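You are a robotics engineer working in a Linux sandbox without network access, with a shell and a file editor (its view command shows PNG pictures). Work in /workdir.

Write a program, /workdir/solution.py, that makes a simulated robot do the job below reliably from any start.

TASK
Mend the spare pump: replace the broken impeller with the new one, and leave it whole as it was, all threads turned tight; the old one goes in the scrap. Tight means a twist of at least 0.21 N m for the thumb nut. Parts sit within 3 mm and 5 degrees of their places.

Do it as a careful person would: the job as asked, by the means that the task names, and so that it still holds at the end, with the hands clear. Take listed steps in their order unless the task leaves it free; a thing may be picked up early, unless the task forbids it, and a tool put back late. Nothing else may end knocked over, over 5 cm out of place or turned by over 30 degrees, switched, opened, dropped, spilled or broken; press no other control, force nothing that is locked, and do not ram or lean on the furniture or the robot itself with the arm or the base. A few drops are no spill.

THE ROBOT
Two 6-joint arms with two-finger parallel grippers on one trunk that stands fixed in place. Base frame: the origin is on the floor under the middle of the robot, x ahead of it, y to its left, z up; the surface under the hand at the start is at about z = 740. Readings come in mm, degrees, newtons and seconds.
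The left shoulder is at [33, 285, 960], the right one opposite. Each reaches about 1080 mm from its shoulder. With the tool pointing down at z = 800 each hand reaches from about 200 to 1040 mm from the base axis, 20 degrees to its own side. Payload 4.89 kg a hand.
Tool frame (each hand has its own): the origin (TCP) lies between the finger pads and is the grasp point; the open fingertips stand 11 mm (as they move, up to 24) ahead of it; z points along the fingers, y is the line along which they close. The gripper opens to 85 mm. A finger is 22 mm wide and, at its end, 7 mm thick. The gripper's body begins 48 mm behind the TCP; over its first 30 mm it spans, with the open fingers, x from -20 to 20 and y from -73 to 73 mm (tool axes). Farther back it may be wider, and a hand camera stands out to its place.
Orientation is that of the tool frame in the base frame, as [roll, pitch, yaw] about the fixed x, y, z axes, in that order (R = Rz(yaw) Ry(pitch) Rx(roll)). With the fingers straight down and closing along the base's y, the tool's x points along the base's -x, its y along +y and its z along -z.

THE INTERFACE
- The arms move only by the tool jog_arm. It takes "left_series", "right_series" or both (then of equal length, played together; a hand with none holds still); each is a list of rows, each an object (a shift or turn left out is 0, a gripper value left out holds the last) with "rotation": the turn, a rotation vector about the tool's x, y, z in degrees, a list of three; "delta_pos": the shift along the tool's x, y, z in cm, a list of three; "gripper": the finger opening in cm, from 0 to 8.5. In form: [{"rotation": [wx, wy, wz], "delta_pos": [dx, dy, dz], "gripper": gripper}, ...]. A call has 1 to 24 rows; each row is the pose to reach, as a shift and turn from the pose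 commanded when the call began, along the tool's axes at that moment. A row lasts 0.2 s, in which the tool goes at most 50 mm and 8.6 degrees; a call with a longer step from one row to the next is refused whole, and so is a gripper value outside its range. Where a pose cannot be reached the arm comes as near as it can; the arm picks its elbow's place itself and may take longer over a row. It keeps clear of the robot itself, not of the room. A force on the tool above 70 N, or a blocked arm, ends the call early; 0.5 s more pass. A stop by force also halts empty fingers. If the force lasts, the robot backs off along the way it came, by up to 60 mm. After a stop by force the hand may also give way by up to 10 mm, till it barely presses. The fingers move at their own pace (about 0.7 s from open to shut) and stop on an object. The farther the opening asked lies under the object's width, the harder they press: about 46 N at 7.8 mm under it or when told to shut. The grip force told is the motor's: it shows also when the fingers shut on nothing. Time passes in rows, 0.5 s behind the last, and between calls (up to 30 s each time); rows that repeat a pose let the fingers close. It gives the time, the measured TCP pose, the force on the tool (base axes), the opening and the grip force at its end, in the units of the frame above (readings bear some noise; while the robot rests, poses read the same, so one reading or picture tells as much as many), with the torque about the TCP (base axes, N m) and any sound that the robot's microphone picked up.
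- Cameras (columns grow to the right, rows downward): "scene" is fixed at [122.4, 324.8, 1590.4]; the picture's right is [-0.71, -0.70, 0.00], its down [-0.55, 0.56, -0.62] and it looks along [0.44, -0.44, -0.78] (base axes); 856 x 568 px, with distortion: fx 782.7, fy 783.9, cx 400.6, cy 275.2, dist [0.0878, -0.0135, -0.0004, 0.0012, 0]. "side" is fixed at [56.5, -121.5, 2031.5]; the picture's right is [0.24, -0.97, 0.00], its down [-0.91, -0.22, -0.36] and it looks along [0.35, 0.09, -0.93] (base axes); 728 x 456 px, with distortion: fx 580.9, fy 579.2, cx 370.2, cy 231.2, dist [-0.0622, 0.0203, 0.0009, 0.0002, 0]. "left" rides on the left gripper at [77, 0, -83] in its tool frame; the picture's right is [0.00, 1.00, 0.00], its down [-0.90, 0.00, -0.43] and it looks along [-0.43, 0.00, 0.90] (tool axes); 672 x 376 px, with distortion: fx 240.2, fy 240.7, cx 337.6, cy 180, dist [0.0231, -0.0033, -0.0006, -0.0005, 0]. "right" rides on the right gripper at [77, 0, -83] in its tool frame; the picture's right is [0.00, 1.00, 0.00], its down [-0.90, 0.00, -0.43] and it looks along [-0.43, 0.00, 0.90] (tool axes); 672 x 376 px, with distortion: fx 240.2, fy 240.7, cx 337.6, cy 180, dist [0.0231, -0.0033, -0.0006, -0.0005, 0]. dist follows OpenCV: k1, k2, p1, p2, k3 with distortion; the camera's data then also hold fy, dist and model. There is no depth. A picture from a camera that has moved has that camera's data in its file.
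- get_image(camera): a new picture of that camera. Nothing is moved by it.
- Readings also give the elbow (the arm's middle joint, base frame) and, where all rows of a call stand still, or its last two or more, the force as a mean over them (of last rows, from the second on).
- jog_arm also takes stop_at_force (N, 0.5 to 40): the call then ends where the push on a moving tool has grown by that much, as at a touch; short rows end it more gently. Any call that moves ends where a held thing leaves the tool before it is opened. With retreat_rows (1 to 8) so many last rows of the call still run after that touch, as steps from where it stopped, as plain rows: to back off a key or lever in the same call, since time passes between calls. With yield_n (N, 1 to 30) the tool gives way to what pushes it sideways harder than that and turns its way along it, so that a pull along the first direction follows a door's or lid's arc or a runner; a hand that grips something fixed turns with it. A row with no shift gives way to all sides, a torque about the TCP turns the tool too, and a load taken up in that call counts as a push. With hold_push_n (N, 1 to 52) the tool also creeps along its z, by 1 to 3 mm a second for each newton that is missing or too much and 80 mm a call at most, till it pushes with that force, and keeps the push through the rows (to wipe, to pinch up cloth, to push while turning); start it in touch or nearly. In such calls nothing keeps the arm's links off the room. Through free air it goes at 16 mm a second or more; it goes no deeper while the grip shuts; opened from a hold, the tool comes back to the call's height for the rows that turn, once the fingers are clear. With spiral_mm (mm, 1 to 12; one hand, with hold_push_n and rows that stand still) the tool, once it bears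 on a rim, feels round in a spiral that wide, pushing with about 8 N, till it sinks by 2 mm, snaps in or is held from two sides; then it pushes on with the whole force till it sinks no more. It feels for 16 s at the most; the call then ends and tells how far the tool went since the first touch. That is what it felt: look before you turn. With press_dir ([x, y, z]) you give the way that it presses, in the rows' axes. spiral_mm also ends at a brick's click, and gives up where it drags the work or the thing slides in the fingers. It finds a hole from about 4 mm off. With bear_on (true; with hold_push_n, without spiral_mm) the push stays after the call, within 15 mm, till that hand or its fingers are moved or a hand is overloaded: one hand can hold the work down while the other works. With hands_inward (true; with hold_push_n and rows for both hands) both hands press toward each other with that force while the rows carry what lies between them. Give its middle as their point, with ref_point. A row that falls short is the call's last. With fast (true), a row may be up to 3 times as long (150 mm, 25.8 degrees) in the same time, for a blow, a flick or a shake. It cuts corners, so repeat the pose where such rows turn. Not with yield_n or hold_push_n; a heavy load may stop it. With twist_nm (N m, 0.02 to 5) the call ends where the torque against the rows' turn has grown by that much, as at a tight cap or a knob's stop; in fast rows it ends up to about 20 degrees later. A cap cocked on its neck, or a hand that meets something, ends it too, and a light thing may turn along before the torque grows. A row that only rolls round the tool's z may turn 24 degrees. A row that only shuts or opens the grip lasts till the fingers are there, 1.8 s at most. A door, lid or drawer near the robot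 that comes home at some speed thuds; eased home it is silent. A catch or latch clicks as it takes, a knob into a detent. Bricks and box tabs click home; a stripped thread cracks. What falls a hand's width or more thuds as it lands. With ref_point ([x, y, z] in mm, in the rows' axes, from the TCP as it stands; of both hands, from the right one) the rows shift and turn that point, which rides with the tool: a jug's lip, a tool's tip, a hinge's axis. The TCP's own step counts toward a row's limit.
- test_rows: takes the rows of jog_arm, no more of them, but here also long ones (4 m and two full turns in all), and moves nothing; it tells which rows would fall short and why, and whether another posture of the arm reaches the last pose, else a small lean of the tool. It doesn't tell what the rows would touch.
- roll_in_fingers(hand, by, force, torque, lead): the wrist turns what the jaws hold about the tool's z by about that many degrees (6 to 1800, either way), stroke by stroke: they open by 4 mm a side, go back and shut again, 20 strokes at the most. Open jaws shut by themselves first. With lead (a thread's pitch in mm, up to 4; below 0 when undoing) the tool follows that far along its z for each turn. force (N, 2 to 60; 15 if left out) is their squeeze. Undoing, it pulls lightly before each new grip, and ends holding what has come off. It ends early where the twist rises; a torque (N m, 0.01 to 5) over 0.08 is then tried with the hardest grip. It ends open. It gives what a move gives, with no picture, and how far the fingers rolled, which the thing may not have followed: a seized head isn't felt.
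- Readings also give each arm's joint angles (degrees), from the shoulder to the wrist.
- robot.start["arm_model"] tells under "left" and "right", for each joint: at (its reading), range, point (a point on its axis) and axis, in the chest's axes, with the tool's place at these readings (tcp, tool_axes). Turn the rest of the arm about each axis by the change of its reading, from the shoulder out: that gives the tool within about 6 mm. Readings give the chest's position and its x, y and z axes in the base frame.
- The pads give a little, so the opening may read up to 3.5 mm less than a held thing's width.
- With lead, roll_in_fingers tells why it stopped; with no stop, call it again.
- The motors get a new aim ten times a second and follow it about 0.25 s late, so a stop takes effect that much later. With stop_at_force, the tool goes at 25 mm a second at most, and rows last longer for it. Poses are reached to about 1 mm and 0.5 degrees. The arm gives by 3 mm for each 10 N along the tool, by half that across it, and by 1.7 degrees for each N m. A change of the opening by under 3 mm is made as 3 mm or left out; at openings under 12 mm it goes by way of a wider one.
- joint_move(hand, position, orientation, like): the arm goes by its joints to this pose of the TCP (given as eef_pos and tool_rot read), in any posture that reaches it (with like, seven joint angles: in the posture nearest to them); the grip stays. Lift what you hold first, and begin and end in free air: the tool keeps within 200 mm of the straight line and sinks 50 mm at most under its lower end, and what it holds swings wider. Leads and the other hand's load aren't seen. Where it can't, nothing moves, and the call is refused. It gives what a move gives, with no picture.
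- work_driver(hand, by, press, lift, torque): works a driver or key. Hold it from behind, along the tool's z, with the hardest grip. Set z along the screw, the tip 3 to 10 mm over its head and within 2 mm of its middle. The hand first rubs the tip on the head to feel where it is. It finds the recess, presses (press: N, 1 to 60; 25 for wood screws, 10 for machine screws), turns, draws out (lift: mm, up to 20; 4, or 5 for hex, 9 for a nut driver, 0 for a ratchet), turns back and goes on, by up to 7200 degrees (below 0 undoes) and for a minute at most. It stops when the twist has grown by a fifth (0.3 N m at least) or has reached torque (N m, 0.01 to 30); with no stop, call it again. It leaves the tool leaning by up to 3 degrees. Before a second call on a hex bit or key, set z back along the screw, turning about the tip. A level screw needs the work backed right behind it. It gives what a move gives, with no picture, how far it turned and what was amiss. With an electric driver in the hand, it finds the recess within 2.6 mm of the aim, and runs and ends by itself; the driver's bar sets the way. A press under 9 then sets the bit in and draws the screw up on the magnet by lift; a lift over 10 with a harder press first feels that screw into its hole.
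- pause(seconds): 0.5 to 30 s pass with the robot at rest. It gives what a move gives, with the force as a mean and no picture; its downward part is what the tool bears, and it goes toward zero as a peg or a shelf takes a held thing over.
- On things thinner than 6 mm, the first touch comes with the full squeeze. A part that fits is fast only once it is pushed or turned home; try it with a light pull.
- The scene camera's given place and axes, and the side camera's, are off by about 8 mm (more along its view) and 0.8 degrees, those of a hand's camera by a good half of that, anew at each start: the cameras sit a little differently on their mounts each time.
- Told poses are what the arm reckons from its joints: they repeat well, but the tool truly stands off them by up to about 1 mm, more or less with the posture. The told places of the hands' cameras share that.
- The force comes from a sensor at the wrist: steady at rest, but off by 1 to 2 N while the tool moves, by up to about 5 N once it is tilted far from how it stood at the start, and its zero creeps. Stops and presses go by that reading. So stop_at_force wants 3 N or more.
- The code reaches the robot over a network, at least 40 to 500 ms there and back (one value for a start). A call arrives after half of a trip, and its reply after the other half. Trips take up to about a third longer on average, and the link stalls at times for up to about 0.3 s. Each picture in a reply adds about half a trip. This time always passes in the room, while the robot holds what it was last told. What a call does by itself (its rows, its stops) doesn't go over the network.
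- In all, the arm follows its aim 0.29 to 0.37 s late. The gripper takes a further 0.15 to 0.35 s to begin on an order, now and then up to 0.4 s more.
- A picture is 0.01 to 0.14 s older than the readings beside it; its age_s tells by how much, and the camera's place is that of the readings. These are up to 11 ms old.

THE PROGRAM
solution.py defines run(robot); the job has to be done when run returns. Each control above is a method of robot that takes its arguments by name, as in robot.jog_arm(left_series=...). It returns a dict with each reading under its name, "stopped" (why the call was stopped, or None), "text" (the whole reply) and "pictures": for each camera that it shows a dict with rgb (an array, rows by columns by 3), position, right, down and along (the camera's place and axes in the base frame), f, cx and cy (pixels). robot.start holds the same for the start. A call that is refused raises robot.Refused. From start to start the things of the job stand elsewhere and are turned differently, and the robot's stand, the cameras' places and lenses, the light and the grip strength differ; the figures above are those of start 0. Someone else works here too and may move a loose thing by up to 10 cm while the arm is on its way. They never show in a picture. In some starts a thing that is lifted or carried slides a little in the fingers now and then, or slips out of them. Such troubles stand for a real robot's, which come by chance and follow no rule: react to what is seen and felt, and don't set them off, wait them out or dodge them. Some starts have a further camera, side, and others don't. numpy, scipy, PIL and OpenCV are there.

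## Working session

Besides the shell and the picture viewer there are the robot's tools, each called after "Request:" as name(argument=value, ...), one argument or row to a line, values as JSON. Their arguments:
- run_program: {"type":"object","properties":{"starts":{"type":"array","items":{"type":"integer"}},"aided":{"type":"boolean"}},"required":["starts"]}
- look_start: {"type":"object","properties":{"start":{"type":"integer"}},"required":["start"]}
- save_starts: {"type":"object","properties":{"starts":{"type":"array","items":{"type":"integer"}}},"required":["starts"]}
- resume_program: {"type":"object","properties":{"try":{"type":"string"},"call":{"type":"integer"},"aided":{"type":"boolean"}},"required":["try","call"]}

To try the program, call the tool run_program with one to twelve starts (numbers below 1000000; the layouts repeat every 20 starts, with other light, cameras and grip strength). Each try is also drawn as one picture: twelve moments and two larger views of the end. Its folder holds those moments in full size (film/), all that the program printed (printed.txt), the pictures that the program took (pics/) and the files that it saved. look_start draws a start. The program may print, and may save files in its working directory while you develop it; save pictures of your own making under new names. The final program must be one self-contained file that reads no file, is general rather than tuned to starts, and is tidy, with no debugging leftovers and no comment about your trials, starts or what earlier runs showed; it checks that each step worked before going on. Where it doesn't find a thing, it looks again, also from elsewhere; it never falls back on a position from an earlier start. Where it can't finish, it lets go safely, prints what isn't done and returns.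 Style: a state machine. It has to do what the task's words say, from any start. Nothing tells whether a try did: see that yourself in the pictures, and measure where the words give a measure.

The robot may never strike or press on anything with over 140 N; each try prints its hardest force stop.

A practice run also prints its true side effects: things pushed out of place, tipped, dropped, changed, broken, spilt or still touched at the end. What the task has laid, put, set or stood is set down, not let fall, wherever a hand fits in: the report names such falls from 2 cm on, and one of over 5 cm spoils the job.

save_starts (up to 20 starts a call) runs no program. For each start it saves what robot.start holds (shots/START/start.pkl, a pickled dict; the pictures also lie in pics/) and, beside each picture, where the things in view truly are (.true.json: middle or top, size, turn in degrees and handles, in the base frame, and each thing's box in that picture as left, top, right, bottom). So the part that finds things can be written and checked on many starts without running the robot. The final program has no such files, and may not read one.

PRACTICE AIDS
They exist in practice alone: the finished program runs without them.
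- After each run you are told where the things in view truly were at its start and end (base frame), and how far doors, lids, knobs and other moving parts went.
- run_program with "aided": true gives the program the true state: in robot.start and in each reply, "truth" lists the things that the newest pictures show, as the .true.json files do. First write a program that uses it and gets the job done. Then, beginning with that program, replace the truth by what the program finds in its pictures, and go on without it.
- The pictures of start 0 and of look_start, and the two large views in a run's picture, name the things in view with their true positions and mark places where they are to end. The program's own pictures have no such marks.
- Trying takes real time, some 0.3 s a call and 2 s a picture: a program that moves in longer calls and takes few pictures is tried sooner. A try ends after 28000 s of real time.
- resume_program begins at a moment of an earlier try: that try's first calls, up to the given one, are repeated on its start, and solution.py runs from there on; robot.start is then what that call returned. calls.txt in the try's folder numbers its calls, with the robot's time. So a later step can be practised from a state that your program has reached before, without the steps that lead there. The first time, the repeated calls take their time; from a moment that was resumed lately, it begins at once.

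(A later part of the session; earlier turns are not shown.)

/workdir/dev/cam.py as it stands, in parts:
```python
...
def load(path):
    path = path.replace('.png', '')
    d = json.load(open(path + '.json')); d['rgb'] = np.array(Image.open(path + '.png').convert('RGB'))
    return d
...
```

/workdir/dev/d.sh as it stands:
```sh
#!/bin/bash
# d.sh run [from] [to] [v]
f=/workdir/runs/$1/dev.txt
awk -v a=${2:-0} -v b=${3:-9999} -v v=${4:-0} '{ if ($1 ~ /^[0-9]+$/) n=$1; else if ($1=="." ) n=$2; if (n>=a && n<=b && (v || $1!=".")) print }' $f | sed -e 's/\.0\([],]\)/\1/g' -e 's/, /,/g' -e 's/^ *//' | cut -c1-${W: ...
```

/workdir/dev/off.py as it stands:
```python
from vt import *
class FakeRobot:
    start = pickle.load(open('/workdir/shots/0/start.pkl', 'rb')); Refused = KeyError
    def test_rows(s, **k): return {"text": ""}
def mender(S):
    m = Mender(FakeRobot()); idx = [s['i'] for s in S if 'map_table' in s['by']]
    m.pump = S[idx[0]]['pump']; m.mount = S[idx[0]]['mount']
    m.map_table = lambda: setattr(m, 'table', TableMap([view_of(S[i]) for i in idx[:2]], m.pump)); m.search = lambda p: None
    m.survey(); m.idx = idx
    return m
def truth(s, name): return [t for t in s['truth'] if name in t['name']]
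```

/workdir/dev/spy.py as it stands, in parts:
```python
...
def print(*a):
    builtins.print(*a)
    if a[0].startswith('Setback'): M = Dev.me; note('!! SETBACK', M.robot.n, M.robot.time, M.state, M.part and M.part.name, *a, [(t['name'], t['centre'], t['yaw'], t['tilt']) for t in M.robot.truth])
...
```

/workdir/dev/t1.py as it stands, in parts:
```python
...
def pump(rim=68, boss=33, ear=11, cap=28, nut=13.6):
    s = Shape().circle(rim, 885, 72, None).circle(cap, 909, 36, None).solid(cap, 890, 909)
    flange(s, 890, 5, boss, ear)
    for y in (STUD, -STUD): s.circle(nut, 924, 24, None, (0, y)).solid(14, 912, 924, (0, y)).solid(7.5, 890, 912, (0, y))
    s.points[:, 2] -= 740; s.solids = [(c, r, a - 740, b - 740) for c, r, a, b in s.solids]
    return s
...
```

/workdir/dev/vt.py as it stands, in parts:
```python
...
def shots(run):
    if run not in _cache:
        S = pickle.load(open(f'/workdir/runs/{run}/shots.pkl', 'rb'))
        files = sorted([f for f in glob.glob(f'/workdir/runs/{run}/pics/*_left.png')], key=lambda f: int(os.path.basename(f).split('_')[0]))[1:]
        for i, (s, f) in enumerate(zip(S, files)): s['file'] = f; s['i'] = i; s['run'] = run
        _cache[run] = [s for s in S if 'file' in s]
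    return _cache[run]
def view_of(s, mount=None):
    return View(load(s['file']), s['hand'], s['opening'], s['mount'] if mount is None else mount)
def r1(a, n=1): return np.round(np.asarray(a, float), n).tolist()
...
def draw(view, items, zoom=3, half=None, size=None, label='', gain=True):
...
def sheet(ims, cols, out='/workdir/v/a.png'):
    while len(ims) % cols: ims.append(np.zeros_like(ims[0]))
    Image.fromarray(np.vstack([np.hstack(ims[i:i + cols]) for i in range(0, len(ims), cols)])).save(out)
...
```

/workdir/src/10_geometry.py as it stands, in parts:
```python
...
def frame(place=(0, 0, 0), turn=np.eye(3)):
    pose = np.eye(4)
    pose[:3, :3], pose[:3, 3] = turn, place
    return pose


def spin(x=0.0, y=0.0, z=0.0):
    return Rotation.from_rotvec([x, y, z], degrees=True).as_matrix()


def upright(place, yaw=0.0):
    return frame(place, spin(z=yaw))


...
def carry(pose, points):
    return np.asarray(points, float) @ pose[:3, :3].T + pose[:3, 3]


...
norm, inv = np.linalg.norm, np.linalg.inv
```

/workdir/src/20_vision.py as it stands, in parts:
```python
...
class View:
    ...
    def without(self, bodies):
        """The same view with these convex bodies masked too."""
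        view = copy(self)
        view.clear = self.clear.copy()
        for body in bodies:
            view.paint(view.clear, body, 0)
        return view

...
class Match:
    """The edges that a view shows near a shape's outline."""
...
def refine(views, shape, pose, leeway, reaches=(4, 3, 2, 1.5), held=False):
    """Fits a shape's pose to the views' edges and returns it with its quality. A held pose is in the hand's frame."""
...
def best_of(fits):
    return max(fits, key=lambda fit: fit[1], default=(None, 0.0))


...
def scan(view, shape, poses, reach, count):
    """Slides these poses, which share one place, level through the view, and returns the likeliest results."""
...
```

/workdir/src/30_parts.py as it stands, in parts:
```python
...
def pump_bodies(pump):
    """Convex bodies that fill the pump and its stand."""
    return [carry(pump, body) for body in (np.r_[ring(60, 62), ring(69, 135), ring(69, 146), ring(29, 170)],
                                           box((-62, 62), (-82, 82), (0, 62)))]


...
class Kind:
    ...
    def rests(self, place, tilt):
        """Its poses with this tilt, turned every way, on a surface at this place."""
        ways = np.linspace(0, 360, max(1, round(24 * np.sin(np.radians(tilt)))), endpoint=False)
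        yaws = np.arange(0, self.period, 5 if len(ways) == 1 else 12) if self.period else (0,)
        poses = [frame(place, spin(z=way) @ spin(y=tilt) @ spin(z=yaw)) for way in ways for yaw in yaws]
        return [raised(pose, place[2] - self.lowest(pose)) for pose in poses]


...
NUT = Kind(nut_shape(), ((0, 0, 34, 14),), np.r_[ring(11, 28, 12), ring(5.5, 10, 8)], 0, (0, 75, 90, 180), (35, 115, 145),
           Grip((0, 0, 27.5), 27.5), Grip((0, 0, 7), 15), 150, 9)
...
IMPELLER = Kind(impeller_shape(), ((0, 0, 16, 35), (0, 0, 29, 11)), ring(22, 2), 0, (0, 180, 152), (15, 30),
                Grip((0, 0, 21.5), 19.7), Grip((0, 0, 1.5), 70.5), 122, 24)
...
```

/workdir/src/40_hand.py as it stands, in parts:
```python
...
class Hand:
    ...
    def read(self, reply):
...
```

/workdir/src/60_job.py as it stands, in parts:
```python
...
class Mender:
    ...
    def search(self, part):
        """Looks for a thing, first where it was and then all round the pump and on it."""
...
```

Request:
run_program(
  starts=[20,21,22,23,24,25,26,27,28,29,30,33],
  aided=true,
)

```text
start 20: the program ran to its end; ended at 944 s after 441 calls; force stops 0; side effects: none; picture: runs/025_start20/film.png
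truly, at the start (base frame, mm): new impeller middle [575.0, 165.0, 754.0], turned 178.0 degrees; pump cover middle [520.0, 10.0, 890.0], turned -90.0 degrees; intake strainer middle [520.0, 10.0, 897.0], turned -90.0 degrees; thumb nut middle [520.0, 66.0, 907.0], turned -90.0 degrees; thumb nut middle [520.0, -46.0, 907.0], turned -90.0 degrees; scrap top [525.0, -182.0, 744.0], turned -107.0 degrees; red two-by-two brick middle [541.0, -299.0, 752.0], turned 91.0 degrees; scrap tray middle [525.0, -182.0, 752.0], turned -107.0 degrees; black round brick middle [536.0, -354.0, 752.0], turned 87.0 degrees; white two-by-two building plate middle [426.0, -303.0, 745.0], turned 91.0 degrees; black round brick middle [425.0, -361.0, 752.0], turned 85.0 degrees; yellow two-by-ten building plate middle [483.0, -367.0, 745.0], turned -88.0 degrees; green two-by-four brick middle [368.0, -318.0, 752.0], turned -89.0 degrees; black two-by-two brick middle [543.0, -405.0, 752.0], turned 92.0 degrees; blue two-by-two sloped brick middle [425.0, -419.0, 752.0], turned -89.0 degrees; orange round brick middle [358.0, -385.0, 752.0], turned 96.0 degrees
truly, at the end (base frame, mm): new impeller middle [520.0, 10.0, 876.0], turned 178.0 degrees; pump cover middle [520.0, 10.0, 890.0], turned -90.0 degrees; intake strainer middle [520.0, 10.0, 897.0], turned -90.0 degrees; thumb nut middle [520.0, 66.0, 907.0], turned 57.0 degrees; thumb nut middle [520.0, -46.0, 907.0], turned -136.0 degrees; broken impeller middle [523.0, -180.0, 758.0], turned -90.0 degrees; scrap top [525.0, -182.0, 744.0], turned -107.0 degrees; leaflet middle [760.0, -80.0, 873.0], turned -89.0 degrees; scrap tray middle [525.0, -182.0, 752.0], turned -107.0 degrees; grey base plate middle [451.0, -623.0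, 745.0], turned 90.0 degrees; red two-by-two brick middle [541.0, -299.0, 752.0], turned 91.0 degrees; white two-by-two building plate middle [426.0, -303.0, 745.0], turned 91.0 degrees; white two-by-three brick middle [367.0, -443.0, 752.0], turned -87.0 degrees
left thumb nut: table
right thumb nut: table
strainer: table
cover: table
broken impeller: scrap
new impeller: seat
cover: seat
strainer: seat
right thumb nut: seat
Setback: the left thumb nut is not where it was.
left thumb nut: seat
right thumb nut: tight
left thumb nut: tight
broken impeller: scrap
The pump is mended, and the broken impeller is in the scrap.

start 21: the program ran to its end; ended at 847 s after 402 calls; force stops 0; side effects: none; picture: runs/025_start21/film.png
truly, at the start (base frame, mm): new impeller middle [551.0, 175.0, 754.0], turned -36.0 degrees; pump cover middle [420.0, 10.0, 890.0], turned -90.0 degrees; intake strainer middle [420.0, 10.0, 897.0], turned -90.0 degrees; thumb nut middle [420.0, 66.0, 907.0], turned -90.0 degrees; thumb nut middle [420.0, -46.0, 907.0], turned -90.0 degrees; scrap top [462.0, -186.0, 744.0], turned -94.0 degrees; leaflet middle [656.0, -170.0, 873.0], turned -88.0 degrees; scrap tray middle [462.0, -186.0, 752.0], turned -94.0 degrees; red two-by-two brick middle [441.0, -299.0, 752.0], turned 91.0 degrees; black round brick middle [436.0, -354.0, 752.0], turned 87.0 degrees; black two-by-two brick middle [443.0, -405.0, 752.0], turned 92.0 degrees; yellow two-by-ten building plate middle [383.0, -367.0, 745.0], turned -88.0 degrees; white two-by-two building plate middle [326.0, -303.0, 745.0], turned 91.0 degrees
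truly, at the end (base frame, mm): new impeller middle [420.0, 10.0, 876.0], turned -36.0 degrees; pump cover middle [420.0, 10.0, 890.0], turned -90.0 degrees; intake strainer middle [420.0, 10.0, 897.0], turned -90.0 degrees; thumb nut middle [420.0, 66.0, 907.0], turned -129.0 degrees; thumb nut middle [420.0, -46.0, 907.0], turned -130.0 degrees; broken impeller middle [458.0, -184.0, 758.0], turned -90.0 degrees; scrap top [462.0, -186.0, 744.0], turned -94.0 degrees; scrap tray middle [462.0, -186.0, 752.0], turned -94.0 degrees; leaflet middle [656.0, -170.0, 873.0], turned -88.0 degrees; grey base plate middle [351.0, -623.0, 745.0], turned 90.0 degrees; leaflet middle [674.0, -685.0, 873.0], turned -90.0 degrees; red two-by-two brick middle [441.0, -299.0, 752.0], turned 91.0 degrees; white two-by-two building plate middle [326.0, -303.0, 745.0], turned 91.0 degrees; yellow two-by-two brick middle [445.0, -462.0, 752.0], turned -89.0 degrees
left thumb nut: table
right thumb nut: table
strainer: table
cover: table
broken impeller: scrap
new impeller: seat
cover: seat
strainer: seat
right thumb nut: seat
left thumb nut: seat
right thumb nut: tight
left thumb nut: tight
broken impeller: scrap
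The pump is mended, and the broken impeller is in the scrap.

start 22: the program ran to its end; ended at 842 s after 407 calls; force stops 0; side effects: none; picture: runs/025_start22/film.png
truly, at the start (base frame, mm): new impeller middle [311.0, 188.0, 754.0], turned 123.0 degrees; pump cover middle [420.0, 10.0, 890.0], turned -90.0 degrees; intake strainer middle [420.0, 10.0, 897.0], turned -90.0 degrees; thumb nut middle [420.0, 66.0, 907.0], turned -90.0 degrees; thumb nut middle [420.0, -46.0, 907.0], turned -90.0 degrees; scrap top [484.0, -189.0, 744.0], turned -92.0 degrees; leaflet middle [666.0, -134.0, 873.0], turned -89.0 degrees; leaflet middle [886.0, -295.0, 873.0], turned 90.0 degrees; red two-by-two brick middle [441.0, -299.0, 752.0], turned 91.0 degrees; black round brick middle [437.0, -354.0, 752.0], turned 87.0 degrees; black two-by-two brick middle [443.0, -405.0, 752.0], turned 92.0 degrees; scrap tray middle [484.0, -189.0, 752.0], turned -92.0 degrees; yellow two-by-two brick middle [445.0, -461.0, 752.0], turned -89.0 degrees; yellow two-by-ten building plate middle [384.0, -367.0, 745.0], turned -88.0 degrees
truly, at the end (base frame, mm): new impeller middle [420.0, 10.0, 876.0], turned 122.0 degrees; pump cover middle [420.0, 10.0, 890.0], turned -90.0 degrees; intake strainer middle [420.0, 10.0, 897.0], turned -90.0 degrees; thumb nut middle [420.0, 66.0, 907.0], turned -129.0 degrees; thumb nut middle [420.0, -46.0, 907.0], turned -129.0 degrees; broken impeller middle [482.0, -188.0, 758.0], turned -90.0 degrees; scrap top [484.0, -189.0, 744.0], turned -92.0 degrees; scrap tray middle [484.0, -189.0, 752.0], turned -92.0 degrees; leaflet middle [666.0, -134.0, 873.0], turned -89.0 degrees; grey base plate middle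 [351.0, -623.0, 745.0], turned 90.0 degrees; leaflet middle [674.0, -685.0, 873.0], turned -90.0 degrees; red two-by-two brick middle [441.0, -299.0, 752.0], turned 91.0 degrees; white two-by-two building plate middle [326.0, -303.0, 745.0], turned 91.0 degrees; yellow two-by-two brick middle [445.0, -461.0, 752.0], turned -89.0 degrees
left thumb nut: table
right thumb nut: table
strainer: table
cover: table
broken impeller: scrap
new impeller: seat
cover: seat
strainer: seat
right thumb nut: seat
left thumb nut: seat
right thumb nut: tight
left thumb nut: tight
broken impeller: scrap
The pump is mended, and the broken impeller is in the scrap.

start 23: the program ran to its end; ended at 1031 s after 470 calls; force stops 0; side effects: none; picture: runs/025_start23/film.png
truly, at the start (base frame, mm): new impeller middle [483.0, 197.0, 754.0], turned 68.0 degrees; pump cover middle [420.0, 10.0, 890.0], turned -90.0 degrees; intake strainer middle [420.0, 10.0, 897.0], turned -90.0 degrees; thumb nut middle [420.0, 66.0, 907.0], turned -90.0 degrees; thumb nut middle [420.0, -46.0, 907.0], turned -90.0 degrees; scrap top [380.0, -199.0, 744.0], turned -86.0 degrees; leaflet middle [658.0, -209.0, 873.0], turned -88.0 degrees; red two-by-two brick middle [441.0, -299.0, 752.0], turned 91.0 degrees; black round brick middle [436.0, -354.0, 752.0], turned 87.0 degrees; black two-by-two brick middle [443.0, -405.0, 752.0], turned 92.0 degrees; scrap tray middle [380.0, -199.0, 752.0], turned -86.0 degrees; yellow two-by-ten building plate middle [383.0, -367.0, 745.0], turned -88.0 degrees; yellow two-by-two brick middle [445.0, -462.0, 752.0], turned -89.0 degrees
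truly, at the end (base frame, mm): new impeller middle [420.0, 10.0, 876.0], turned 68.0 degrees; pump cover middle [420.0, 11.0, 890.0], turned -90.0 degrees; intake strainer middle [421.0, 10.0, 897.0], turned -90.0 degrees; thumb nut middle [420.0, 66.0, 907.0], turned -135.0 degrees; thumb nut middle [420.0, -46.0, 907.0], turned -140.0 degrees; broken impeller middle [379.0, -196.0, 758.0], turned -90.0 degrees; scrap top [380.0, -199.0, 744.0], turned -86.0 degrees; scrap tray middle [380.0, -199.0, 752.0], turned -86.0 degrees; grey base plate middle [351.0, -623.0, 745.0], turned 90.0 degrees; leaflet middle [658.0, -209.0, 873.0], turned -88.0 degrees; leaflet middle [674.0, -685.0, 873.0], turned -90.0 degrees; red two-by-two brick middle [441.0, -299.0, 752.0], turned 91.0 degrees; white two-by-two building plate middle [326.0, -303.0, 745.0], turned 91.0 degrees; yellow two-by-two brick middle [445.0, -462.0, 752.0], turned -89.0 degrees
left thumb nut: table
right thumb nut: table
strainer: table
cover: table
broken impeller: scrap
new impeller: seat
cover: seat
strainer: seat
Setback: the part left the fingers.
right thumb nut: seat
left thumb nut: seat
right thumb nut: tight
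left thumb nut: tight
broken impeller: scrap
The pump is mended, and the broken impeller is in the scrap.

start 24: the program ran to its end; ended at 805 s after 395 calls; force stops 0; side effects: none; picture: runs/025_start24/film.png
truly, at the start (base frame, mm): new impeller middle [468.0, 265.0, 754.0], turned -158.0 degrees; pump cover middle [470.0, 60.0, 890.0], turned -90.0 degrees; intake strainer middle [470.0, 60.0, 897.0], turned -90.0 degrees; thumb nut middle [470.0, 116.0, 907.0], turned -90.0 degrees; thumb nut middle [470.0, 4.0, 907.0], turned -90.0 degrees; scrap top [465.0, -135.0, 744.0], turned -80.0 degrees; red two-by-two brick middle [491.0, -249.0, 752.0], turned 91.0 degrees; leaflet middle [712.0, -15.0, 873.0], turned -87.0 degrees
truly, at the end (base frame, mm): new impeller middle [470.0, 60.0, 876.0], turned -158.0 degrees; pump cover middle [470.0, 61.0, 890.0], turned -90.0 degrees; intake strainer middle [470.0, 60.0, 897.0], turned -90.0 degrees; thumb nut middle [470.0, 116.0, 907.0], turned -130.0 degrees; thumb nut middle [470.0, 4.0, 907.0], turned -141.0 degrees; broken impeller middle [464.0, -133.0, 758.0], turned -90.0 degrees; scrap top [465.0, -135.0, 744.0], turned -80.0 degrees; leaflet middle [712.0, -15.0, 873.0], turned -87.0 degrees; scrap tray middle [465.0, -135.0, 752.0], turned -80.0 degrees; grey base plate middle [401.0, -573.0, 745.0], turned 90.0 degrees; red two-by-two brick middle [491.0, -249.0, 752.0], turned 91.0 degrees; white two-by-two building plate middle [376.0, -253.0, 745.0], turned 91.0 degrees
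left thumb nut: table
right thumb nut: table
strainer: table
cover: table
broken impeller: scrap
new impeller: seat
cover: seat
strainer: seat
right thumb nut: seat
left thumb nut: seat
right thumb nut: tight
left thumb nut: tight
broken impeller: scrap
The pump is mended, and the broken impeller is in the scrap.

start 25: the program ran to its end; ended at 1088 s after 444 calls; force stops 0; side effects: none; picture: runs/025_start25/film.png
truly, at the start (base frame, mm): new impeller middle [498.0, 176.0, 754.0], turned -32.0 degrees; pump cover middle [420.0, 10.0, 890.0], turned -90.0 degrees; intake strainer middle [420.0, 10.0, 897.0], turned -90.0 degrees; thumb nut middle [420.0, 66.0, 907.0], turned -90.0 degrees; thumb nut middle [420.0, -46.0, 907.0], turned -90.0 degrees; scrap top [433.0, -192.0, 744.0], turned -96.0 degrees; leaflet middle [654.0, -128.0, 873.0], turned -90.0 degrees; red two-by-two brick middle [441.0, -299.0, 752.0], turned 91.0 degrees; black round brick middle [436.0, -354.0, 752.0], turned 87.0 degrees; scrap tray middle [433.0, -192.0, 752.0], turned -96.0 degrees
truly, at the end (base frame, mm): new impeller middle [420.0, 10.0, 876.0], turned -31.0 degrees; pump cover middle [420.0, 11.0, 890.0], turned -90.0 degrees; intake strainer middle [420.0, 11.0, 897.0], turned -90.0 degrees; thumb nut middle [420.0, 66.0, 907.0], turned -126.0 degrees; thumb nut middle [420.0, -46.0, 907.0], turned 46.0 degrees; broken impeller middle [431.0, -189.0, 758.0], turned -90.0 degrees; scrap top [433.0, -192.0, 744.0], turned -96.0 degrees; leaflet middle [654.0, -128.0, 873.0], turned -90.0 degrees; scrap tray middle [433.0, -192.0, 752.0], turned -96.0 degrees; grey base plate middle [351.0, -623.0, 745.0], turned 90.0 degrees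; leaflet middle [674.0, -685.0, 873.0], turned -90.0 degrees; red two-by-two brick middle [441.0, -299.0, 752.0], turned 91.0 degrees; white two-by-two building plate middle [326.0, -303.0, 745.0], turned 91.0 degrees; yellow two-by-two brick middle [445.0, -462.0, 752.0], turned -89.0 degrees
left thumb nut: table
right thumb nut: table
strainer: table
cover: table
broken impeller: scrap
new impeller: seat
cover: seat
strainer: seat
Setback: the right thumb nut is not where it was.
right thumb nut: seat
left thumb nut: seat
right thumb nut: tight
left thumb nut: tight
broken impeller: scrap
The pump is mended, and the broken impeller is in the scrap.

start 26: the program ran to its end; ended at 801 s after 393 calls; force stops 0; side effects: none; picture: runs/025_start26/film.png
truly, at the start (base frame, mm): new impeller middle [478.0, 233.0, 754.0], turned -176.0 degrees; pump cover middle [520.0, 10.0, 890.0], turned -90.0 degrees; intake strainer middle [520.0, 10.0, 897.0], turned -90.0 degrees; thumb nut middle [520.0, 66.0, 907.0], turned -90.0 degrees; thumb nut middle [520.0, -46.0, 907.0], turned -90.0 degrees; scrap top [543.0, -190.0, 744.0], turned -104.0 degrees; scrap tray middle [543.0, -190.0, 752.0], turned -104.0 degrees; leaflet middle [750.0, -88.0, 873.0], turned -89.0 degrees; red two-by-two brick middle [541.0, -299.0, 752.0], turned 91.0 degrees; black round brick middle [536.0, -354.0, 752.0], turned 87.0 degrees; white two-by-two building plate middle [426.0, -303.0, 745.0], turned 91.0 degrees; black round brick middle [425.0, -361.0, 752.0], turned 85.0 degrees; yellow two-by-ten building plate middle [483.0, -367.0, 745.0], turned -88.0 degrees; green two-by-four brick middle [368.0, -318.0, 752.0], turned -89.0 degrees
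truly, at the end (base frame, mm): new impeller middle [520.0, 10.0, 876.0], turned -176.0 degrees; pump cover middle [520.0, 10.0, 890.0], turned -90.0 degrees; intake strainer middle [520.0, 10.0, 897.0], turned -90.0 degrees; thumb nut middle [520.0, 66.0, 907.0], turned -129.0 degrees; thumb nut middle [520.0, -46.0, 907.0], turned -132.0 degrees; broken impeller middle [542.0, -189.0, 758.0], turned -90.0 degrees; scrap top [543.0, -190.0, 744.0], turned -104.0 degrees; leaflet middle [750.0, -88.0, 873.0], turned -89.0 degrees; scrap tray middle [543.0, -190.0, 752.0], turned -104.0 degrees; grey base plate middle [451.0, -623.0, 745.0], turned 90.0 degrees; red two-by-two brick middle [541.0, -299.0, 752.0], turned 91.0 degrees; white two-by-two building plate middle [426.0, -303.0, 745.0], turned 91.0 degrees; white two-by-three brick middle [367.0, -443.0, 752.0], turned -87.0 degrees
left thumb nut: table
right thumb nut: table
strainer: table
cover: table
broken impeller: scrap
new impeller: seat
cover: seat
strainer: seat
right thumb nut: seat
left thumb nut: seat
right thumb nut: tight
left thumb nut: tight
broken impeller: scrap
The pump is mended, and the broken impeller is in the scrap.

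start 27: the program ran to its end; ended at 879 s after 414 calls; force stops 0; side effects: none; picture: runs/025_start27/film.png
truly, at the start (base frame, mm): new impeller middle [417.0, 152.0, 754.0], turned 136.0 degrees; pump cover middle [420.0, -40.0, 890.0], turned -90.0 degrees; intake strainer middle [420.0, -40.0, 897.0], turned -90.0 degrees; thumb nut middle [420.0, 16.0, 907.0], turned -90.0 degrees; thumb nut middle [420.0, -96.0, 907.0], turned -90.0 degrees; scrap top [438.0, -224.0, 744.0], turned -169.0 degrees; leaflet middle [655.0, -141.0, 873.0], turned -90.0 degrees; leaflet middle [886.0, -345.0, 873.0], turned 90.0 degrees; red two-by-two brick middle [441.0, -349.0, 752.0], turned 91.0 degrees; black round brick middle [436.0, -404.0, 752.0], turned 87.0 degrees; black two-by-two brick middle [443.0, -455.0, 752.0], turned 92.0 degrees; scrap tray middle [438.0, -224.0, 752.0], turned -169.0 degrees; yellow two-by-two brick middle [445.0, -512.0, 752.0], turned -89.0 degrees; yellow two-by-ten building plate middle [383.0, -417.0, 745.0], turned -88.0 degrees
truly, at the end (base frame, mm): new impeller middle [420.0, -40.0, 876.0], turned 139.0 degrees; pump cover middle [421.0, -40.0, 890.0], turned -90.0 degrees; intake strainer middle [421.0, -40.0, 897.0], turned -90.0 degrees; thumb nut middle [420.0, 16.0, 907.0], turned -128.0 degrees; thumb nut middle [420.0, -96.0, 907.0], turned -144.0 degrees; broken impeller middle [438.0, -223.0, 758.0], turned -91.0 degrees; scrap top [438.0, -224.0, 744.0], turned -169.0 degrees; leaflet middle [655.0, -141.0, 873.0], turned -90.0 degrees; scrap tray middle [438.0, -224.0, 752.0], turned -169.0 degrees; grey base plate middle [351.0, -673.0, 745.0], turned 90.0 degrees; yellow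 two-by-two brick middle [445.0, -512.0, 752.0], turned -89.0 degrees; leaflet middle [674.0, -735.0, 873.0], turned -90.0 degrees; red two-by-two brick middle [441.0, -349.0, 752.0], turned 91.0 degrees; white two-by-three brick middle [267.0, -493.0, 752.0], turned -87.0 degrees; white two-by-two building plate middle [326.0, -353.0, 745.0], turned 91.0 degrees; blue two-by-two sloped brick middle [325.0, -469.0, 752.0], turned -89.0 degrees
left thumb nut: table
right thumb nut: table
Setback: the part left the fingers.
strainer: table
cover: table
broken impeller: scrap
new impeller: seat
cover: seat
strainer: seat
right thumb nut: seat
left thumb nut: seat
right thumb nut: tight
left thumb nut: tight
broken impeller: scrap
The pump is mended, and the broken impeller is in the scrap.

start 28: the program ran to its end; ended at 917 s after 487 calls; force stops 0; side effects: none; picture: runs/025_start28/film.png
truly, at the start (base frame, mm): new impeller middle [389.0, 25.0, 754.0], turned 69.0 degrees; pump cover middle [520.0, -90.0, 890.0], turned -90.0 degrees; intake strainer middle [520.0, -90.0, 897.0], turned -90.0 degrees; thumb nut middle [520.0, -34.0, 907.0], turned -90.0 degrees; thumb nut middle [520.0, -146.0, 907.0], turned -90.0 degrees; scrap top [460.0, -287.0, 744.0], turned -67.0 degrees; black round brick middle [536.0, -454.0, 752.0], turned 87.0 degrees; red two-by-two brick middle [541.0, -399.0, 752.0], turned 91.0 degrees; black two-by-two brick middle [543.0, -505.0, 752.0], turned 92.0 degrees; yellow two-by-two brick middle [545.0, -562.0, 752.0], turned -89.0 degrees; yellow two-by-ten building plate middle [483.0, -467.0, 745.0], turned -88.0 degrees; leaflet middle [760.0, -267.0, 873.0], turned -90.0 degrees; black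 round brick middle [425.0, -461.0, 752.0], turned 85.0 degrees; blue two-by-two sloped brick middle [425.0, -519.0, 752.0], turned -89.0 degrees; white two-by-two building plate middle [426.0, -403.0, 745.0], turned 91.0 degrees; scrap tray middle [460.0, -287.0, 752.0], turned -67.0 degrees
truly, at the end (base frame, mm): new impeller middle [520.0, -90.0, 876.0], turned 69.0 degrees; pump cover middle [520.0, -90.0, 890.0], turned -89.0 degrees; intake strainer middle [520.0, -90.0, 897.0], turned -90.0 degrees; thumb nut middle [520.0, -34.0, 907.0], turned -137.0 degrees; thumb nut middle [520.0, -146.0, 907.0], turned -132.0 degrees; broken impeller middle [458.0, -285.0, 758.0], turned -84.0 degrees; scrap top [460.0, -287.0, 744.0], turned -67.0 degrees; scrap tray middle [460.0, -287.0, 752.0], turned -67.0 degrees; leaflet middle [760.0, -267.0, 873.0], turned -90.0 degrees; grey base plate middle [451.0, -723.0, 745.0], turned 90.0 degrees; white two-by-three brick middle [367.0, -543.0, 752.0], turned -87.0 degrees; blue two-by-two sloped brick middle [425.0, -519.0, 752.0], turned -89.0 degrees; red two-by-two brick middle [541.0, -399.0, 752.0], turned 91.0 degrees; orange round brick middle [358.0, -485.0, 752.0], turned 96.0 degrees; yellow two-by-two brick middle [545.0, -562.0, 752.0], turned -89.0 degrees; white two-by-two building plate middle [426.0, -403.0, 745.0], turned 91.0 degrees
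left thumb nut: table
right thumb nut: table
strainer: table
cover: table
broken impeller: scrap
new impeller: seat
cover: seat
strainer: seat
right thumb nut: seat
left thumb nut: seat
right thumb nut: tight
left thumb nut: tight
broken impeller: scrap
The pump is mended, and the broken impeller is in the scrap.

start 29: the program ran to its end; ended at 810 s after 393 calls; force stops 0; side effects: none; picture: runs/025_start29/film.png
truly, at the start (base frame, mm): new impeller middle [481.0, 158.0, 754.0], turned 134.0 degrees; pump cover middle [420.0, 10.0, 890.0], turned -90.0 degrees; intake strainer middle [420.0, 10.0, 897.0], turned -90.0 degrees; thumb nut middle [420.0, 66.0, 907.0], turned -90.0 degrees; thumb nut middle [420.0, -46.0, 907.0], turned -90.0 degrees; scrap top [437.0, -183.0, 744.0], turned -100.0 degrees; leaflet middle [671.0, -118.0, 873.0], turned -89.0 degrees; scrap tray middle [437.0, -183.0, 752.0], turned -100.0 degrees; red two-by-two brick middle [441.0, -299.0, 752.0], turned 91.0 degrees; black round brick middle [436.0, -354.0, 752.0], turned 87.0 degrees; black two-by-two brick middle [443.0, -405.0, 752.0], turned 92.0 degrees; yellow two-by-ten building plate middle [383.0, -367.0, 745.0], turned -88.0 degrees; white two-by-two building plate middle [326.0, -303.0, 745.0], turned 91.0 degrees; black round brick middle [325.0, -361.0, 752.0], turned 85.0 degrees; yellow two-by-two brick middle [445.0, -462.0, 752.0], turned -89.0 degrees; green two-by-four brick middle [268.0, -318.0, 752.0], turned -89.0 degrees
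truly, at the end (base frame, mm): new impeller middle [420.0, 10.0, 876.0], turned 115.0 degrees; pump cover middle [420.0, 10.0, 890.0], turned -90.0 degrees; intake strainer middle [420.0, 10.0, 897.0], turned -90.0 degrees; thumb nut middle [420.0, 66.0, 907.0], turned -131.0 degrees; thumb nut middle [420.0, -46.0, 907.0], turned -129.0 degrees; broken impeller middle [436.0, -180.0, 758.0], turned -90.0 degrees; scrap top [437.0, -183.0, 744.0], turned -100.0 degrees; scrap tray middle [437.0, -183.0, 752.0], turned -100.0 degrees; leaflet middle [671.0, -118.0, 873.0], turned -89.0 degrees; grey base plate middle [351.0, -623.0, 745.0], turned 90.0 degrees; leaflet middle [674.0, -685.0, 873.0], turned -90.0 degrees; red two-by-two brick middle [441.0, -299.0, 752.0], turned 91.0 degrees; white two-by-two building plate middle [326.0, -303.0, 745.0], turned 91.0 degrees; yellow two-by-two brick middle [445.0, -462.0, 752.0], turned -89.0 degrees
left thumb nut: table
right thumb nut: table
strainer: table
cover: table
broken impeller: scrap
new impeller: seat
cover: seat
strainer: seat
right thumb nut: seat
left thumb nut: seat
right thumb nut: tight
left thumb nut: tight
broken impeller: scrap
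The pump is mended, and the broken impeller is in the scrap.

start 30: the program ran to its end; ended at 912 s after 393 calls; force stops 0; side effects: none; picture: runs/025_start30/film.png
truly, at the start (base frame, mm): new impeller middle [492.0, 189.0, 754.0], turned 144.0 degrees; pump cover middle [470.0, 10.0, 890.0], turned -90.0 degrees; intake strainer middle [470.0, 10.0, 897.0], turned -90.0 degrees; thumb nut middle [470.0, 66.0, 907.0], turned -90.0 degrees; thumb nut middle [470.0, -46.0, 907.0], turned -90.0 degrees; scrap top [470.0, -203.0, 744.0], turned -85.0 degrees; red two-by-two brick middle [491.0, -299.0, 752.0], turned 91.0 degrees; leaflet middle [721.0, -92.0, 873.0], turned -92.0 degrees; scrap tray middle [470.0, -203.0, 752.0], turned -85.0 degrees; black round brick middle [486.0, -354.0, 752.0], turned 87.0 degrees
truly, at the end (base frame, mm): new impeller middle [470.0, 10.0, 876.0], turned 145.0 degrees; pump cover middle [469.0, 10.0, 890.0], turned -90.0 degrees; intake strainer middle [470.0, 10.0, 897.0], turned -90.0 degrees; thumb nut middle [470.0, 66.0, 907.0], turned -127.0 degrees; thumb nut middle [470.0, -46.0, 907.0], turned -133.0 degrees; broken impeller middle [469.0, -200.0, 758.0], turned -90.0 degrees; scrap top [470.0, -203.0, 744.0], turned -85.0 degrees; leaflet middle [721.0, -92.0, 873.0], turned -92.0 degrees; scrap tray middle [470.0, -203.0, 752.0], turned -85.0 degrees; grey base plate middle [401.0, -623.0, 745.0], turned 90.0 degrees; red two-by-two brick middle [491.0, -299.0, 752.0], turned 91.0 degrees; white two-by-two building plate middle [376.0, -303.0, 745.0], turned 91.0 degrees
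left thumb nut: table
right thumb nut: table
strainer: table
cover: table
broken impeller: scrap
new impeller: seat
cover: seat
strainer: seat
right thumb nut: seat
left thumb nut: seat
right thumb nut: tight
left thumb nut: tight
broken impeller: scrap
The pump is mended, and the broken impeller is in the scrap.

start 33: the program ran to its end; ended at 1198 s after 562 calls; force stops 0; side effects: none; picture: runs/025_start33/film.png
truly, at the start (base frame, mm): new impeller middle [567.0, 199.0, 754.0], turned -74.0 degrees; pump cover middle [520.0, 10.0, 890.0], turned -90.0 degrees; intake strainer middle [520.0, 10.0, 897.0], turned -90.0 degrees; thumb nut middle [520.0, 66.0, 907.0], turned -90.0 degrees; thumb nut middle [520.0, -46.0, 907.0], turned -90.0 degrees; scrap top [512.0, -195.0, 744.0], turned -78.0 degrees; leaflet middle [750.0, -113.0, 873.0], turned -91.0 degrees; scrap tray middle [512.0, -195.0, 752.0], turned -78.0 degrees; red two-by-two brick middle [541.0, -299.0, 752.0], turned 91.0 degrees; white two-by-two building plate middle [426.0, -303.0, 745.0], turned 91.0 degrees; black round brick middle [536.0, -354.0, 752.0], turned 87.0 degrees; yellow two-by-ten building plate middle [483.0, -367.0, 745.0], turned -88.0 degrees; black round brick middle [425.0, -361.0, 752.0], turned 85.0 degrees; green two-by-four brick middle [368.0, -318.0, 752.0], turned -89.0 degrees; black two-by-two brick middle [543.0, -405.0, 752.0], turned 92.0 degrees; blue two-by-two sloped brick middle [425.0, -419.0, 752.0], turned -89.0 degrees
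truly, at the end (base frame, mm): new impeller middle [520.0, 10.0, 876.0], turned -71.0 degrees; pump cover middle [520.0, 10.0, 890.0], turned -90.0 degrees; intake strainer middle [520.0, 10.0, 897.0], turned -90.0 degrees; thumb nut middle [520.0, 66.0, 907.0], turned 163.0 degrees; thumb nut middle [520.0, -46.0, 907.0], turned 110.0 degrees; broken impeller middle [510.0, -194.0, 758.0], turned -87.0 degrees; scrap top [512.0, -195.0, 744.0], turned -78.0 degrees; leaflet middle [750.0, -113.0, 873.0], turned -91.0 degrees; scrap tray middle [512.0, -195.0, 752.0], turned -78.0 degrees; grey base plate middle [451.0, -623.0, 745.0], turned 90.0 degrees; red two-by-two brick middle [541.0, -299.0, 752.0], turned 91.0 degrees; white two-by-two building plate middle [426.0, -303.0, 745.0], turned 91.0 degrees; white two-by-three brick middle [367.0, -443.0, 752.0], turned -87.0 degrees
left thumb nut: table
Setback: the part left the fingers.
right thumb nut: table
strainer: table
cover: table
broken impeller: scrap
new impeller: seat
Setback: the part left the fingers.
cover: seat
strainer: seat
right thumb nut: seat
left thumb nut: seat
right thumb nut: tight
left thumb nut: tight
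broken impeller: scrap
The pump is mended, and the broken impeller is in the scrap.
```

```bash
cd /workdir; python3 dev/rep.py 025 | cut -c1-130 | grep -v "^==.*mended"; cat > dev/tw.py <<'EOF'
import sys, glob, re
for d in sorted(glob.glob(f'/workdir/runs/{sys.argv[1]}_start*')):
    L = open(d + '/dev.txt').read().splitlines(); out = []
    for i, l in enumerate(L):
        if re.match(r'\d+ \S+ tighten', l):
            T = []
            for m in L[i + 1:]:
                if re.match(r'\d', m): break
                k = re.search(r'yaw (\S+) F.* T (\S+) w (\S+) g (\S+)', m)
                if k and float(k[4]) > 20: T.append((float(k[1]), float(k[2]), float(k[4]), m.rsplit('],', 1)[-1].split(',')[0]))
            out.append(f'n{len(T)} g{T[-1][2]:.0f} ' + ' '.join(f'{t[1]:.2f}' for t in T[-4:]) + ' nutyaw' + ''.join(t[3] for t in T[-4:]))
    print(d.split('start')[-1], ' | '.join(out))
EOF
python3 dev/tw.py 025
```

```text
!! 312 687 approach left nut :the left nut is not where it was.
   x1 0.66  c[375.1,-34.9,752.5] tilt 75.1 true ([376,-36,752],-142,75)
   plan 1 top lean 42 yaw -65.2 tilt 33.1 room [32.6]
   x2 0.00  c[310,188,755.6] tilt 0 true ([311,188,754],123,0)
   x7 0.62  c[379.1,-195.8,758.9] tilt 0 true None
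!! 307 664.3 lift right nut :the part left the fingers.
!! 257 633 approach right nut :the right nut is not where it was.
   x3 0.62  c[340.4,137.8,752.8] tilt 75.5 true ([341,137,752],-109,75)
   plan 1 top lean 42 yaw 26.7 tilt 33.5 room [15.6]
!! 124 287.8 lay_down strainer :the part left the fingers.
   x1 0.71  c[420.5,-40,898.1] tilt 0 true ([420,-39,897],-90,0)
   x6 0.00  c[457,-284.7,759] tilt 0 true None
   x1 0.63  c[495.7,110,751] tilt 0 true ([496,110,751],-90,0)
   x4 0.63  c[456.9,-284.7,759] tilt 0 true ([458,-285,758],-84,0)
!! 104 263.7 lay_down right nut :the part left the fingers.
   x2 0.77  c[392.6,-131.1,758.8] tilt 179.2 true ([393,-131,757],131,180)
   plan 1 back lean 180 yaw 68.9 tilt 0.8 room [3.9]
   131 308.4 hand_over right thumb nut
   enter new impeller False rel seat [-0.2,-0,20.9]
!! 274 607.9 lift cover :the part left the fingers.
   x8 0.24  c[404.5,-95.2,753.6] tilt 74.7 true ([406,-95,752],-148,75)
   plan 1 back lean 80 yaw 77 tilt 5.3 room [25.7]
   439 939.9 hand_over left thumb nut
20 n10 g40 0.29 0.22 0.42 0.44 nutyaw -127.0 -130.0 -133.0 -135.0 | n14 g40 0.21 0.27 0.36 0.60 nutyaw 60.0 60.0 59.0 57.0
21 n9 g37 0.14 0.27 0.37 0.43 nutyaw -127.0 -127.0 -129.0 -130.0 | n8 g37 0.31 0.31 0.34 0.47 nutyaw -120.0 -123.0 -126.0 -128.0
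22 n8 g38 0.02 0.23 0.43 0.39 nutyaw -125.0 -125.0 -127.0 -129.0 | n8 g38 0.28 0.34 0.35 0.53 nutyaw -120.0 -123.0 -126.0 -129.0
23 n20 g35 0.24 0.31 0.32 0.45 nutyaw -138.0 -139.0 -140.0 -140.0 | n10 g35 0.29 0.25 0.49 0.39 nutyaw -128.0 -130.0 -133.0 -135.0
24 n11 g37 0.18 0.20 0.44 0.45 nutyaw -132.0 -135.0 -138.0 -141.0 | n9 g37 0.17 0.34 0.35 0.42 nutyaw -127.0 -127.0 -128.0 -130.0
25 n9 g41 0.02 0.28 0.34 0.44 nutyaw 52.0 52.0 49.0 46.0 | n7 g40 0.09 0.30 0.40 0.32 nutyaw -121.0 -121.0 -123.0 -126.0
26 n9 g35 0.42 0.32 0.34 0.54 nutyaw -123.0 -126.0 -129.0 -132.0 | n8 g35 0.28 0.34 0.29 0.48 nutyaw -121.0 -123.0 -126.0 -128.0
27 n12 g40 0.07 0.24 0.51 0.33 nutyaw -140.0 -140.0 -141.0 -144.0 | n8 g40 0.21 0.31 0.37 0.54 nutyaw -120.0 -123.0 -126.0 -128.0
28 n9 g42 0.19 0.32 0.39 0.45 nutyaw -125.0 -127.0 -130.0 -132.0 | n10 g42 0.25 0.28 0.44 0.56 nutyaw -130.0 -131.0 -134.0 -137.0
29 n8 g45 0.26 0.33 0.41 0.36 nutyaw -120.0 -123.0 -126.0 -128.0 | n9 g45 0.32 0.34 0.38 0.39 nutyaw -123.0 -126.0 -129.0 -131.0
30 n9 g44 0.19 0.30 0.29 0.38 nutyaw -125.0 -127.0 -130.0 -133.0 | n7 g44 0.13 0.14 0.33 0.43 nutyaw -122.0 -122.0 -124.0 -127.0
33 n9 g38 0.16 0.31 0.42 0.39 nutyaw 114.0 113.0 112.0 110.0 | n10 g38 0.26 0.25 0.52 0.52 nutyaw 172.0 169.0 166.0 163.0
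```

```bash
cd /workdir; python3 - <<'EOF'
import pickle, numpy as np
S = pickle.load(open('runs/025_start33/shots.pkl','rb')); last=None
for s in S:
    T = sorted((tuple(int(x) for x in t['centre']), int(t['tilt'])) for t in s['truth'] if 'nut' in t['name'])
    if T != last and len(T)==2: print(s['n'], s['state'], s['part'], np.round(s['hand'][:3,3]), T); last=T
EOF
dev/d.sh 025_start33 370 440 0 | grep "examine\|sight\|locate" | cut -c1-150 | head -24
```

```text
5 find_pump None [ 470.   20. 1160.] [((520, -46, 907), 0), ((520, 66, 907), 0)]
62 lay_down left thumb nut [ 400. -110.  830.] [((402, -110, 802), 0), ((520, -46, 907), 0)]
68 lay_down left thumb nut [ 398. -110.  818.] [((400, -110, 757), 0), ((520, -46, 907), 0)]
109 locate right thumb nut [ 425. -190.  991.] [((393, -131, 757), 180), ((400, -109, 757), 0)]
135 hand_over right thumb nut [ 460.  -80. 1127.] [((406, -95, 752), 75), ((479, -101, 1126), 90)]
159 locate right thumb nut [384. 106. 992.] [((344, 107, 757), 0), ((406, -95, 752), 75)]
335 fit right thumb nut [520. -47. 960.] [((406, -95, 752), 75), ((521, -47, 932), 1)]
375 check_seat right thumb nut [520. -47. 985.] [((406, -95, 752), 75), ((520, -46, 907), 0)]
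443 hand_over left thumb nut [ 459.  -80. 1127.] [((464, -85, 1109), 90), ((520, -46, 907), 0)]
468 locate left thumb nut [496. 155. 991.] [((457, 155, 757), 0), ((520, -46, 907), 0)]
480 fit left thumb nut [520.  66. 960.] [((520, -46, 907), 0), ((520, 66, 929), 0)]
519 check_seat left thumb nut [520.  65. 986.] [((520, -46, 907), 0), ((520, 66, 907), 0)]
375 834.3 locate left thumb nut
examine 63 0.48 c[404.9,-95.7,755] yaw 77.8 tilt 75.9 true ([406,-95,752],-148,75)
examine 66 0.00 c[478.6,-301.4,743.3] yaw 0.0 tilt 0.0 true ([406,-95,752],-148,75)
examine 68 0.52 c[404.8,-95.2,756] yaw 77.7 tilt 73.8 true ([406,-95,752],-148,75)
examine 71 0.52 c[404.5,-95.2,757] yaw 77.0 tilt 74.7 true ([406,-95,752],-148,75)
examine 73 0.33 c[403.2,-93.1,761.8] yaw 56.6 tilt 142.1 true ([406,-95,752],-148,75)
examine 79 0.00 c[776.3,-8.6,741.4] yaw 130.4 tilt 72.7 true ([520,-46,907],115,0)
examine 81 0.18 c[761.7,8.9,771.2] yaw -126.9 tilt 69.0 true ([520,-46,907],115,0)
examine 83 0.24 c[753.3,0.9,779.9] yaw -176.5 tilt 28.1 true ([520,-46,907],115,0)
```

```bash
cd /workdir/dev; cat > t15.py <<'EOF'
from off import *
S = shots('025_start33'); ims = []
part = frame([0, 0, 0], spin(z=77.5) @ spin(y=75)); part = frame(np.array([405, -95.3, 752.3]) - 17 * part[:3, 2], part[:3, :3])
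for i in (61, 62, 63, 66, 69, 84):
    v = view_of(S[i]); p, q = refine([v], NUT.shape, part, (2, 2, .5, 2, 2, 5))
    ims.append(draw(v, [(NUT.shape, p)], zoom=8, size=220, half=26, label=f'{i} %.2f' % q))
S = shots('025_start23'); idx = [s['i'] for s in S if s['part'] == 'broken impeller' and s['state'] == 'locate']; print(idx)
for i in idx[1:4] + idx[-3:]:
    v = view_of(S[i]); p, q = refine([v], IMPELLER.shape, upright([379, -196, S[i]['pump'][2, 3] + 4]), (3, 3, .5, 0, 0, 0))
    ims.append(draw(v, [(IMPELLER.shape, p)], zoom=5, size=220, half=45, label=f'{i} %.2f' % q))
sheet(ims, 6)
EOF
python3 t15.py; cd ..; dev/d.sh 025_start23 0 999 0 | grep -A22 "locate broken" | grep "examine\|locate\|found" | cut -c1-120 | head -16
```

```text
[29, 30, 31, 32, 33, 34, 35, 36, 37, 38, 39, 40, 41, 42, 43, 44, 45, 46, 47, 48, 49, 50, 51, 52, 53, 76, 77, 78, 79]
174 410.7 locate broken impeller
examine 32 0.61 c[379,-195.9,759.7] yaw 1.3 tilt 0.9 true ([379,-196,758],-90,0)
examine 34 0.34 c[373.2,-194.2,761.1] yaw 163.1 tilt 155.5 true ([379,-196,758],-90,0)
examine 36 0.00 c[378.9,-202.8,762.4] yaw 91.3 tilt 27.4 true ([379,-196,758],-90,0)
examine 39 0.62 c[378.7,-195.9,759.8] yaw 1.8 tilt 0.0 true ([379,-196,758],-90,0)
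examine 41 0.39 c[382.4,-190.3,762.4] yaw 66.9 tilt 152.2 true ([379,-196,758],-90,0)
examine 43 0.00 c[382.3,-202.5,761] yaw 119.1 tilt 29.8 true ([379,-196,758],-90,0)
examine 46 0.62 c[379.1,-195.9,759.9] yaw -120.9 tilt 0.6 true ([379,-196,758],-90,0)
found broken impeller loose c[379.1,-195.8,758.9] yaw -0.0 tilt 0.0 true None
225 485.6 locate new impeller
252 544.4 locate cover
459 1015.6 locate broken impeller
examine 79 0.62 c[379,-195.8,760.2] yaw -3.5 tilt 0.8 true ([379,-196,758],-90,0)
found broken impeller loose c[379,-195.6,758.9] yaw -0.0 tilt 0.0 true ([379,-196,758],-90,0)
```

View /workdir/v/a.png

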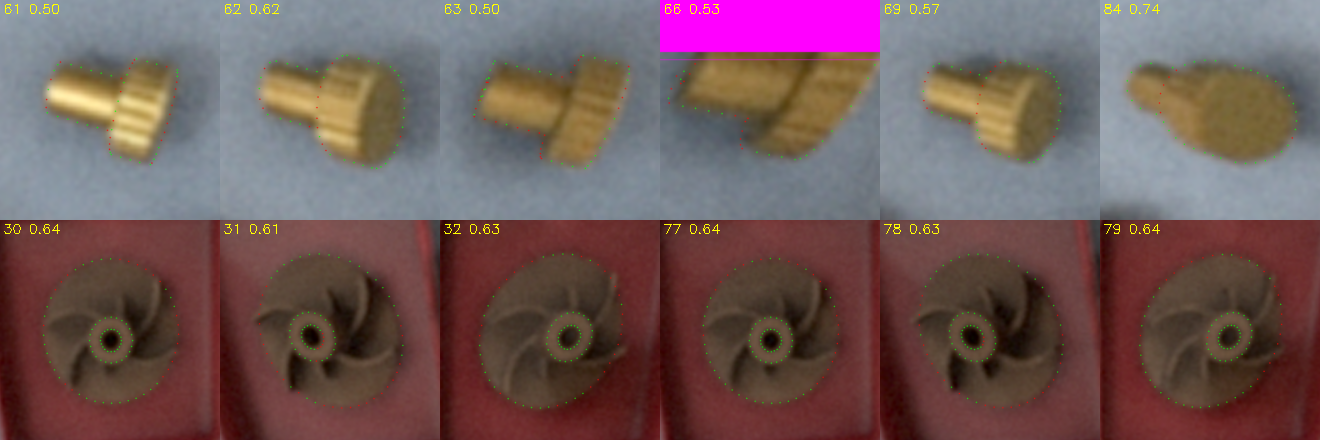

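```bash
cd /workdir/dev; cat > t16.py <<'EOF'
from off import *
def hue(view, ch, grain=0.02):
    v = copy(view); t = view.tone
    v.tone, v.grain = np.dstack([(t[..., 0] - t[..., ch]) / (t[..., 0] + t[..., ch] + 8)] * 3), grain
    return v
rows = {}
for run in ('025_start33', '025_start25', '025_start20', '025_start23', '025_start28', '023_start8', '023_start12', '023_start10'):
    S = shots(run); m = mender(S); n = 0; seen = {}
    for s in S:
        if s['by'][:2] not in (['look_from', 'search'], ['look_from', '<listcomp>']) or not s['part'] or 'nut' not in s['part'] or 'map_table' in s['by']: continue
        v = view_of(s)
        for t in truth(s, 'nut'):
            c = np.array(t['centre'], float); key = tuple(c)
            if c[2] > 800 or norm(c[:2] - s['hand'][:2, 3] + [40, 0]) > 150 or seen.get(key, 0) >= 2: continue
            tilt = min((0, 75, 90, 180), key=lambda a: abs(a - t['tilt'])); out = []
            for w in (v, hue(v, 2), hue(v, 2, 0.012)):
                w = w.without(pump_bodies(m.pump))
                fits = [refine([w], NUT.shape, g, (4, 4, 1, 4, 4, 6) if tilt else (4, 4, .5, 0, 0, 6)) for g in scan(w, NUT.shape, NUT.rests([*c[:2], m.pump[2, 3]], tilt), 25, 2)]
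                p, q = best_of(fits); out += [q, norm(carry(p, [0, 0, 17])[:2] - c[:2])]
            if Match(w, NUT.shape, p, 2).share < .8: continue
            seen[key] = seen.get(key, 0) + 1
            rows.setdefault(tilt, []).append(out)
for k, r in sorted(rows.items()):
    r = np.array(r); print(k, len(r), 'min', r1(r.min(0), 2), 'med', r1(np.median(r, 0), 2), 'max', r1(r.max(0), 2))
EOF
time python3 t16.py
```

```text
0 46 min [0.55, 0.03, 0.54, 0.23, 0.55, 0.26] med [0.9, 0.68, 0.81, 0.74, 0.83, 0.79] max [0.96, 28.29, 0.9, 2.38, 0.92, 2.36]
75 11 min [0.38, 0.55, 0.55, 0.29, 0.57, 0.31] med [0.6, 1.11, 0.6, 1.1, 0.62, 1.01] max [0.73, 3.89, 0.68, 2.21, 0.72, 2.21]
90 4 min [0.68, 0.39, 0.63, 0.17, 0.59, 0.15] med [0.69, 0.9, 0.72, 0.35, 0.73, 0.36] max [0.79, 1.66, 0.83, 0.63, 0.85, 0.6]
180 5 min [0.63, 0.22, 0.45, 0.69, 0.5, 0.59] med [0.78, 0.68, 0.64, 1.35, 0.69, 1.47] max [0.81, 1.01, 0.69, 29.19, 0.72, 1.57]
real	0m13.138s
user	0m11.942s
sys	0m0.700s
```

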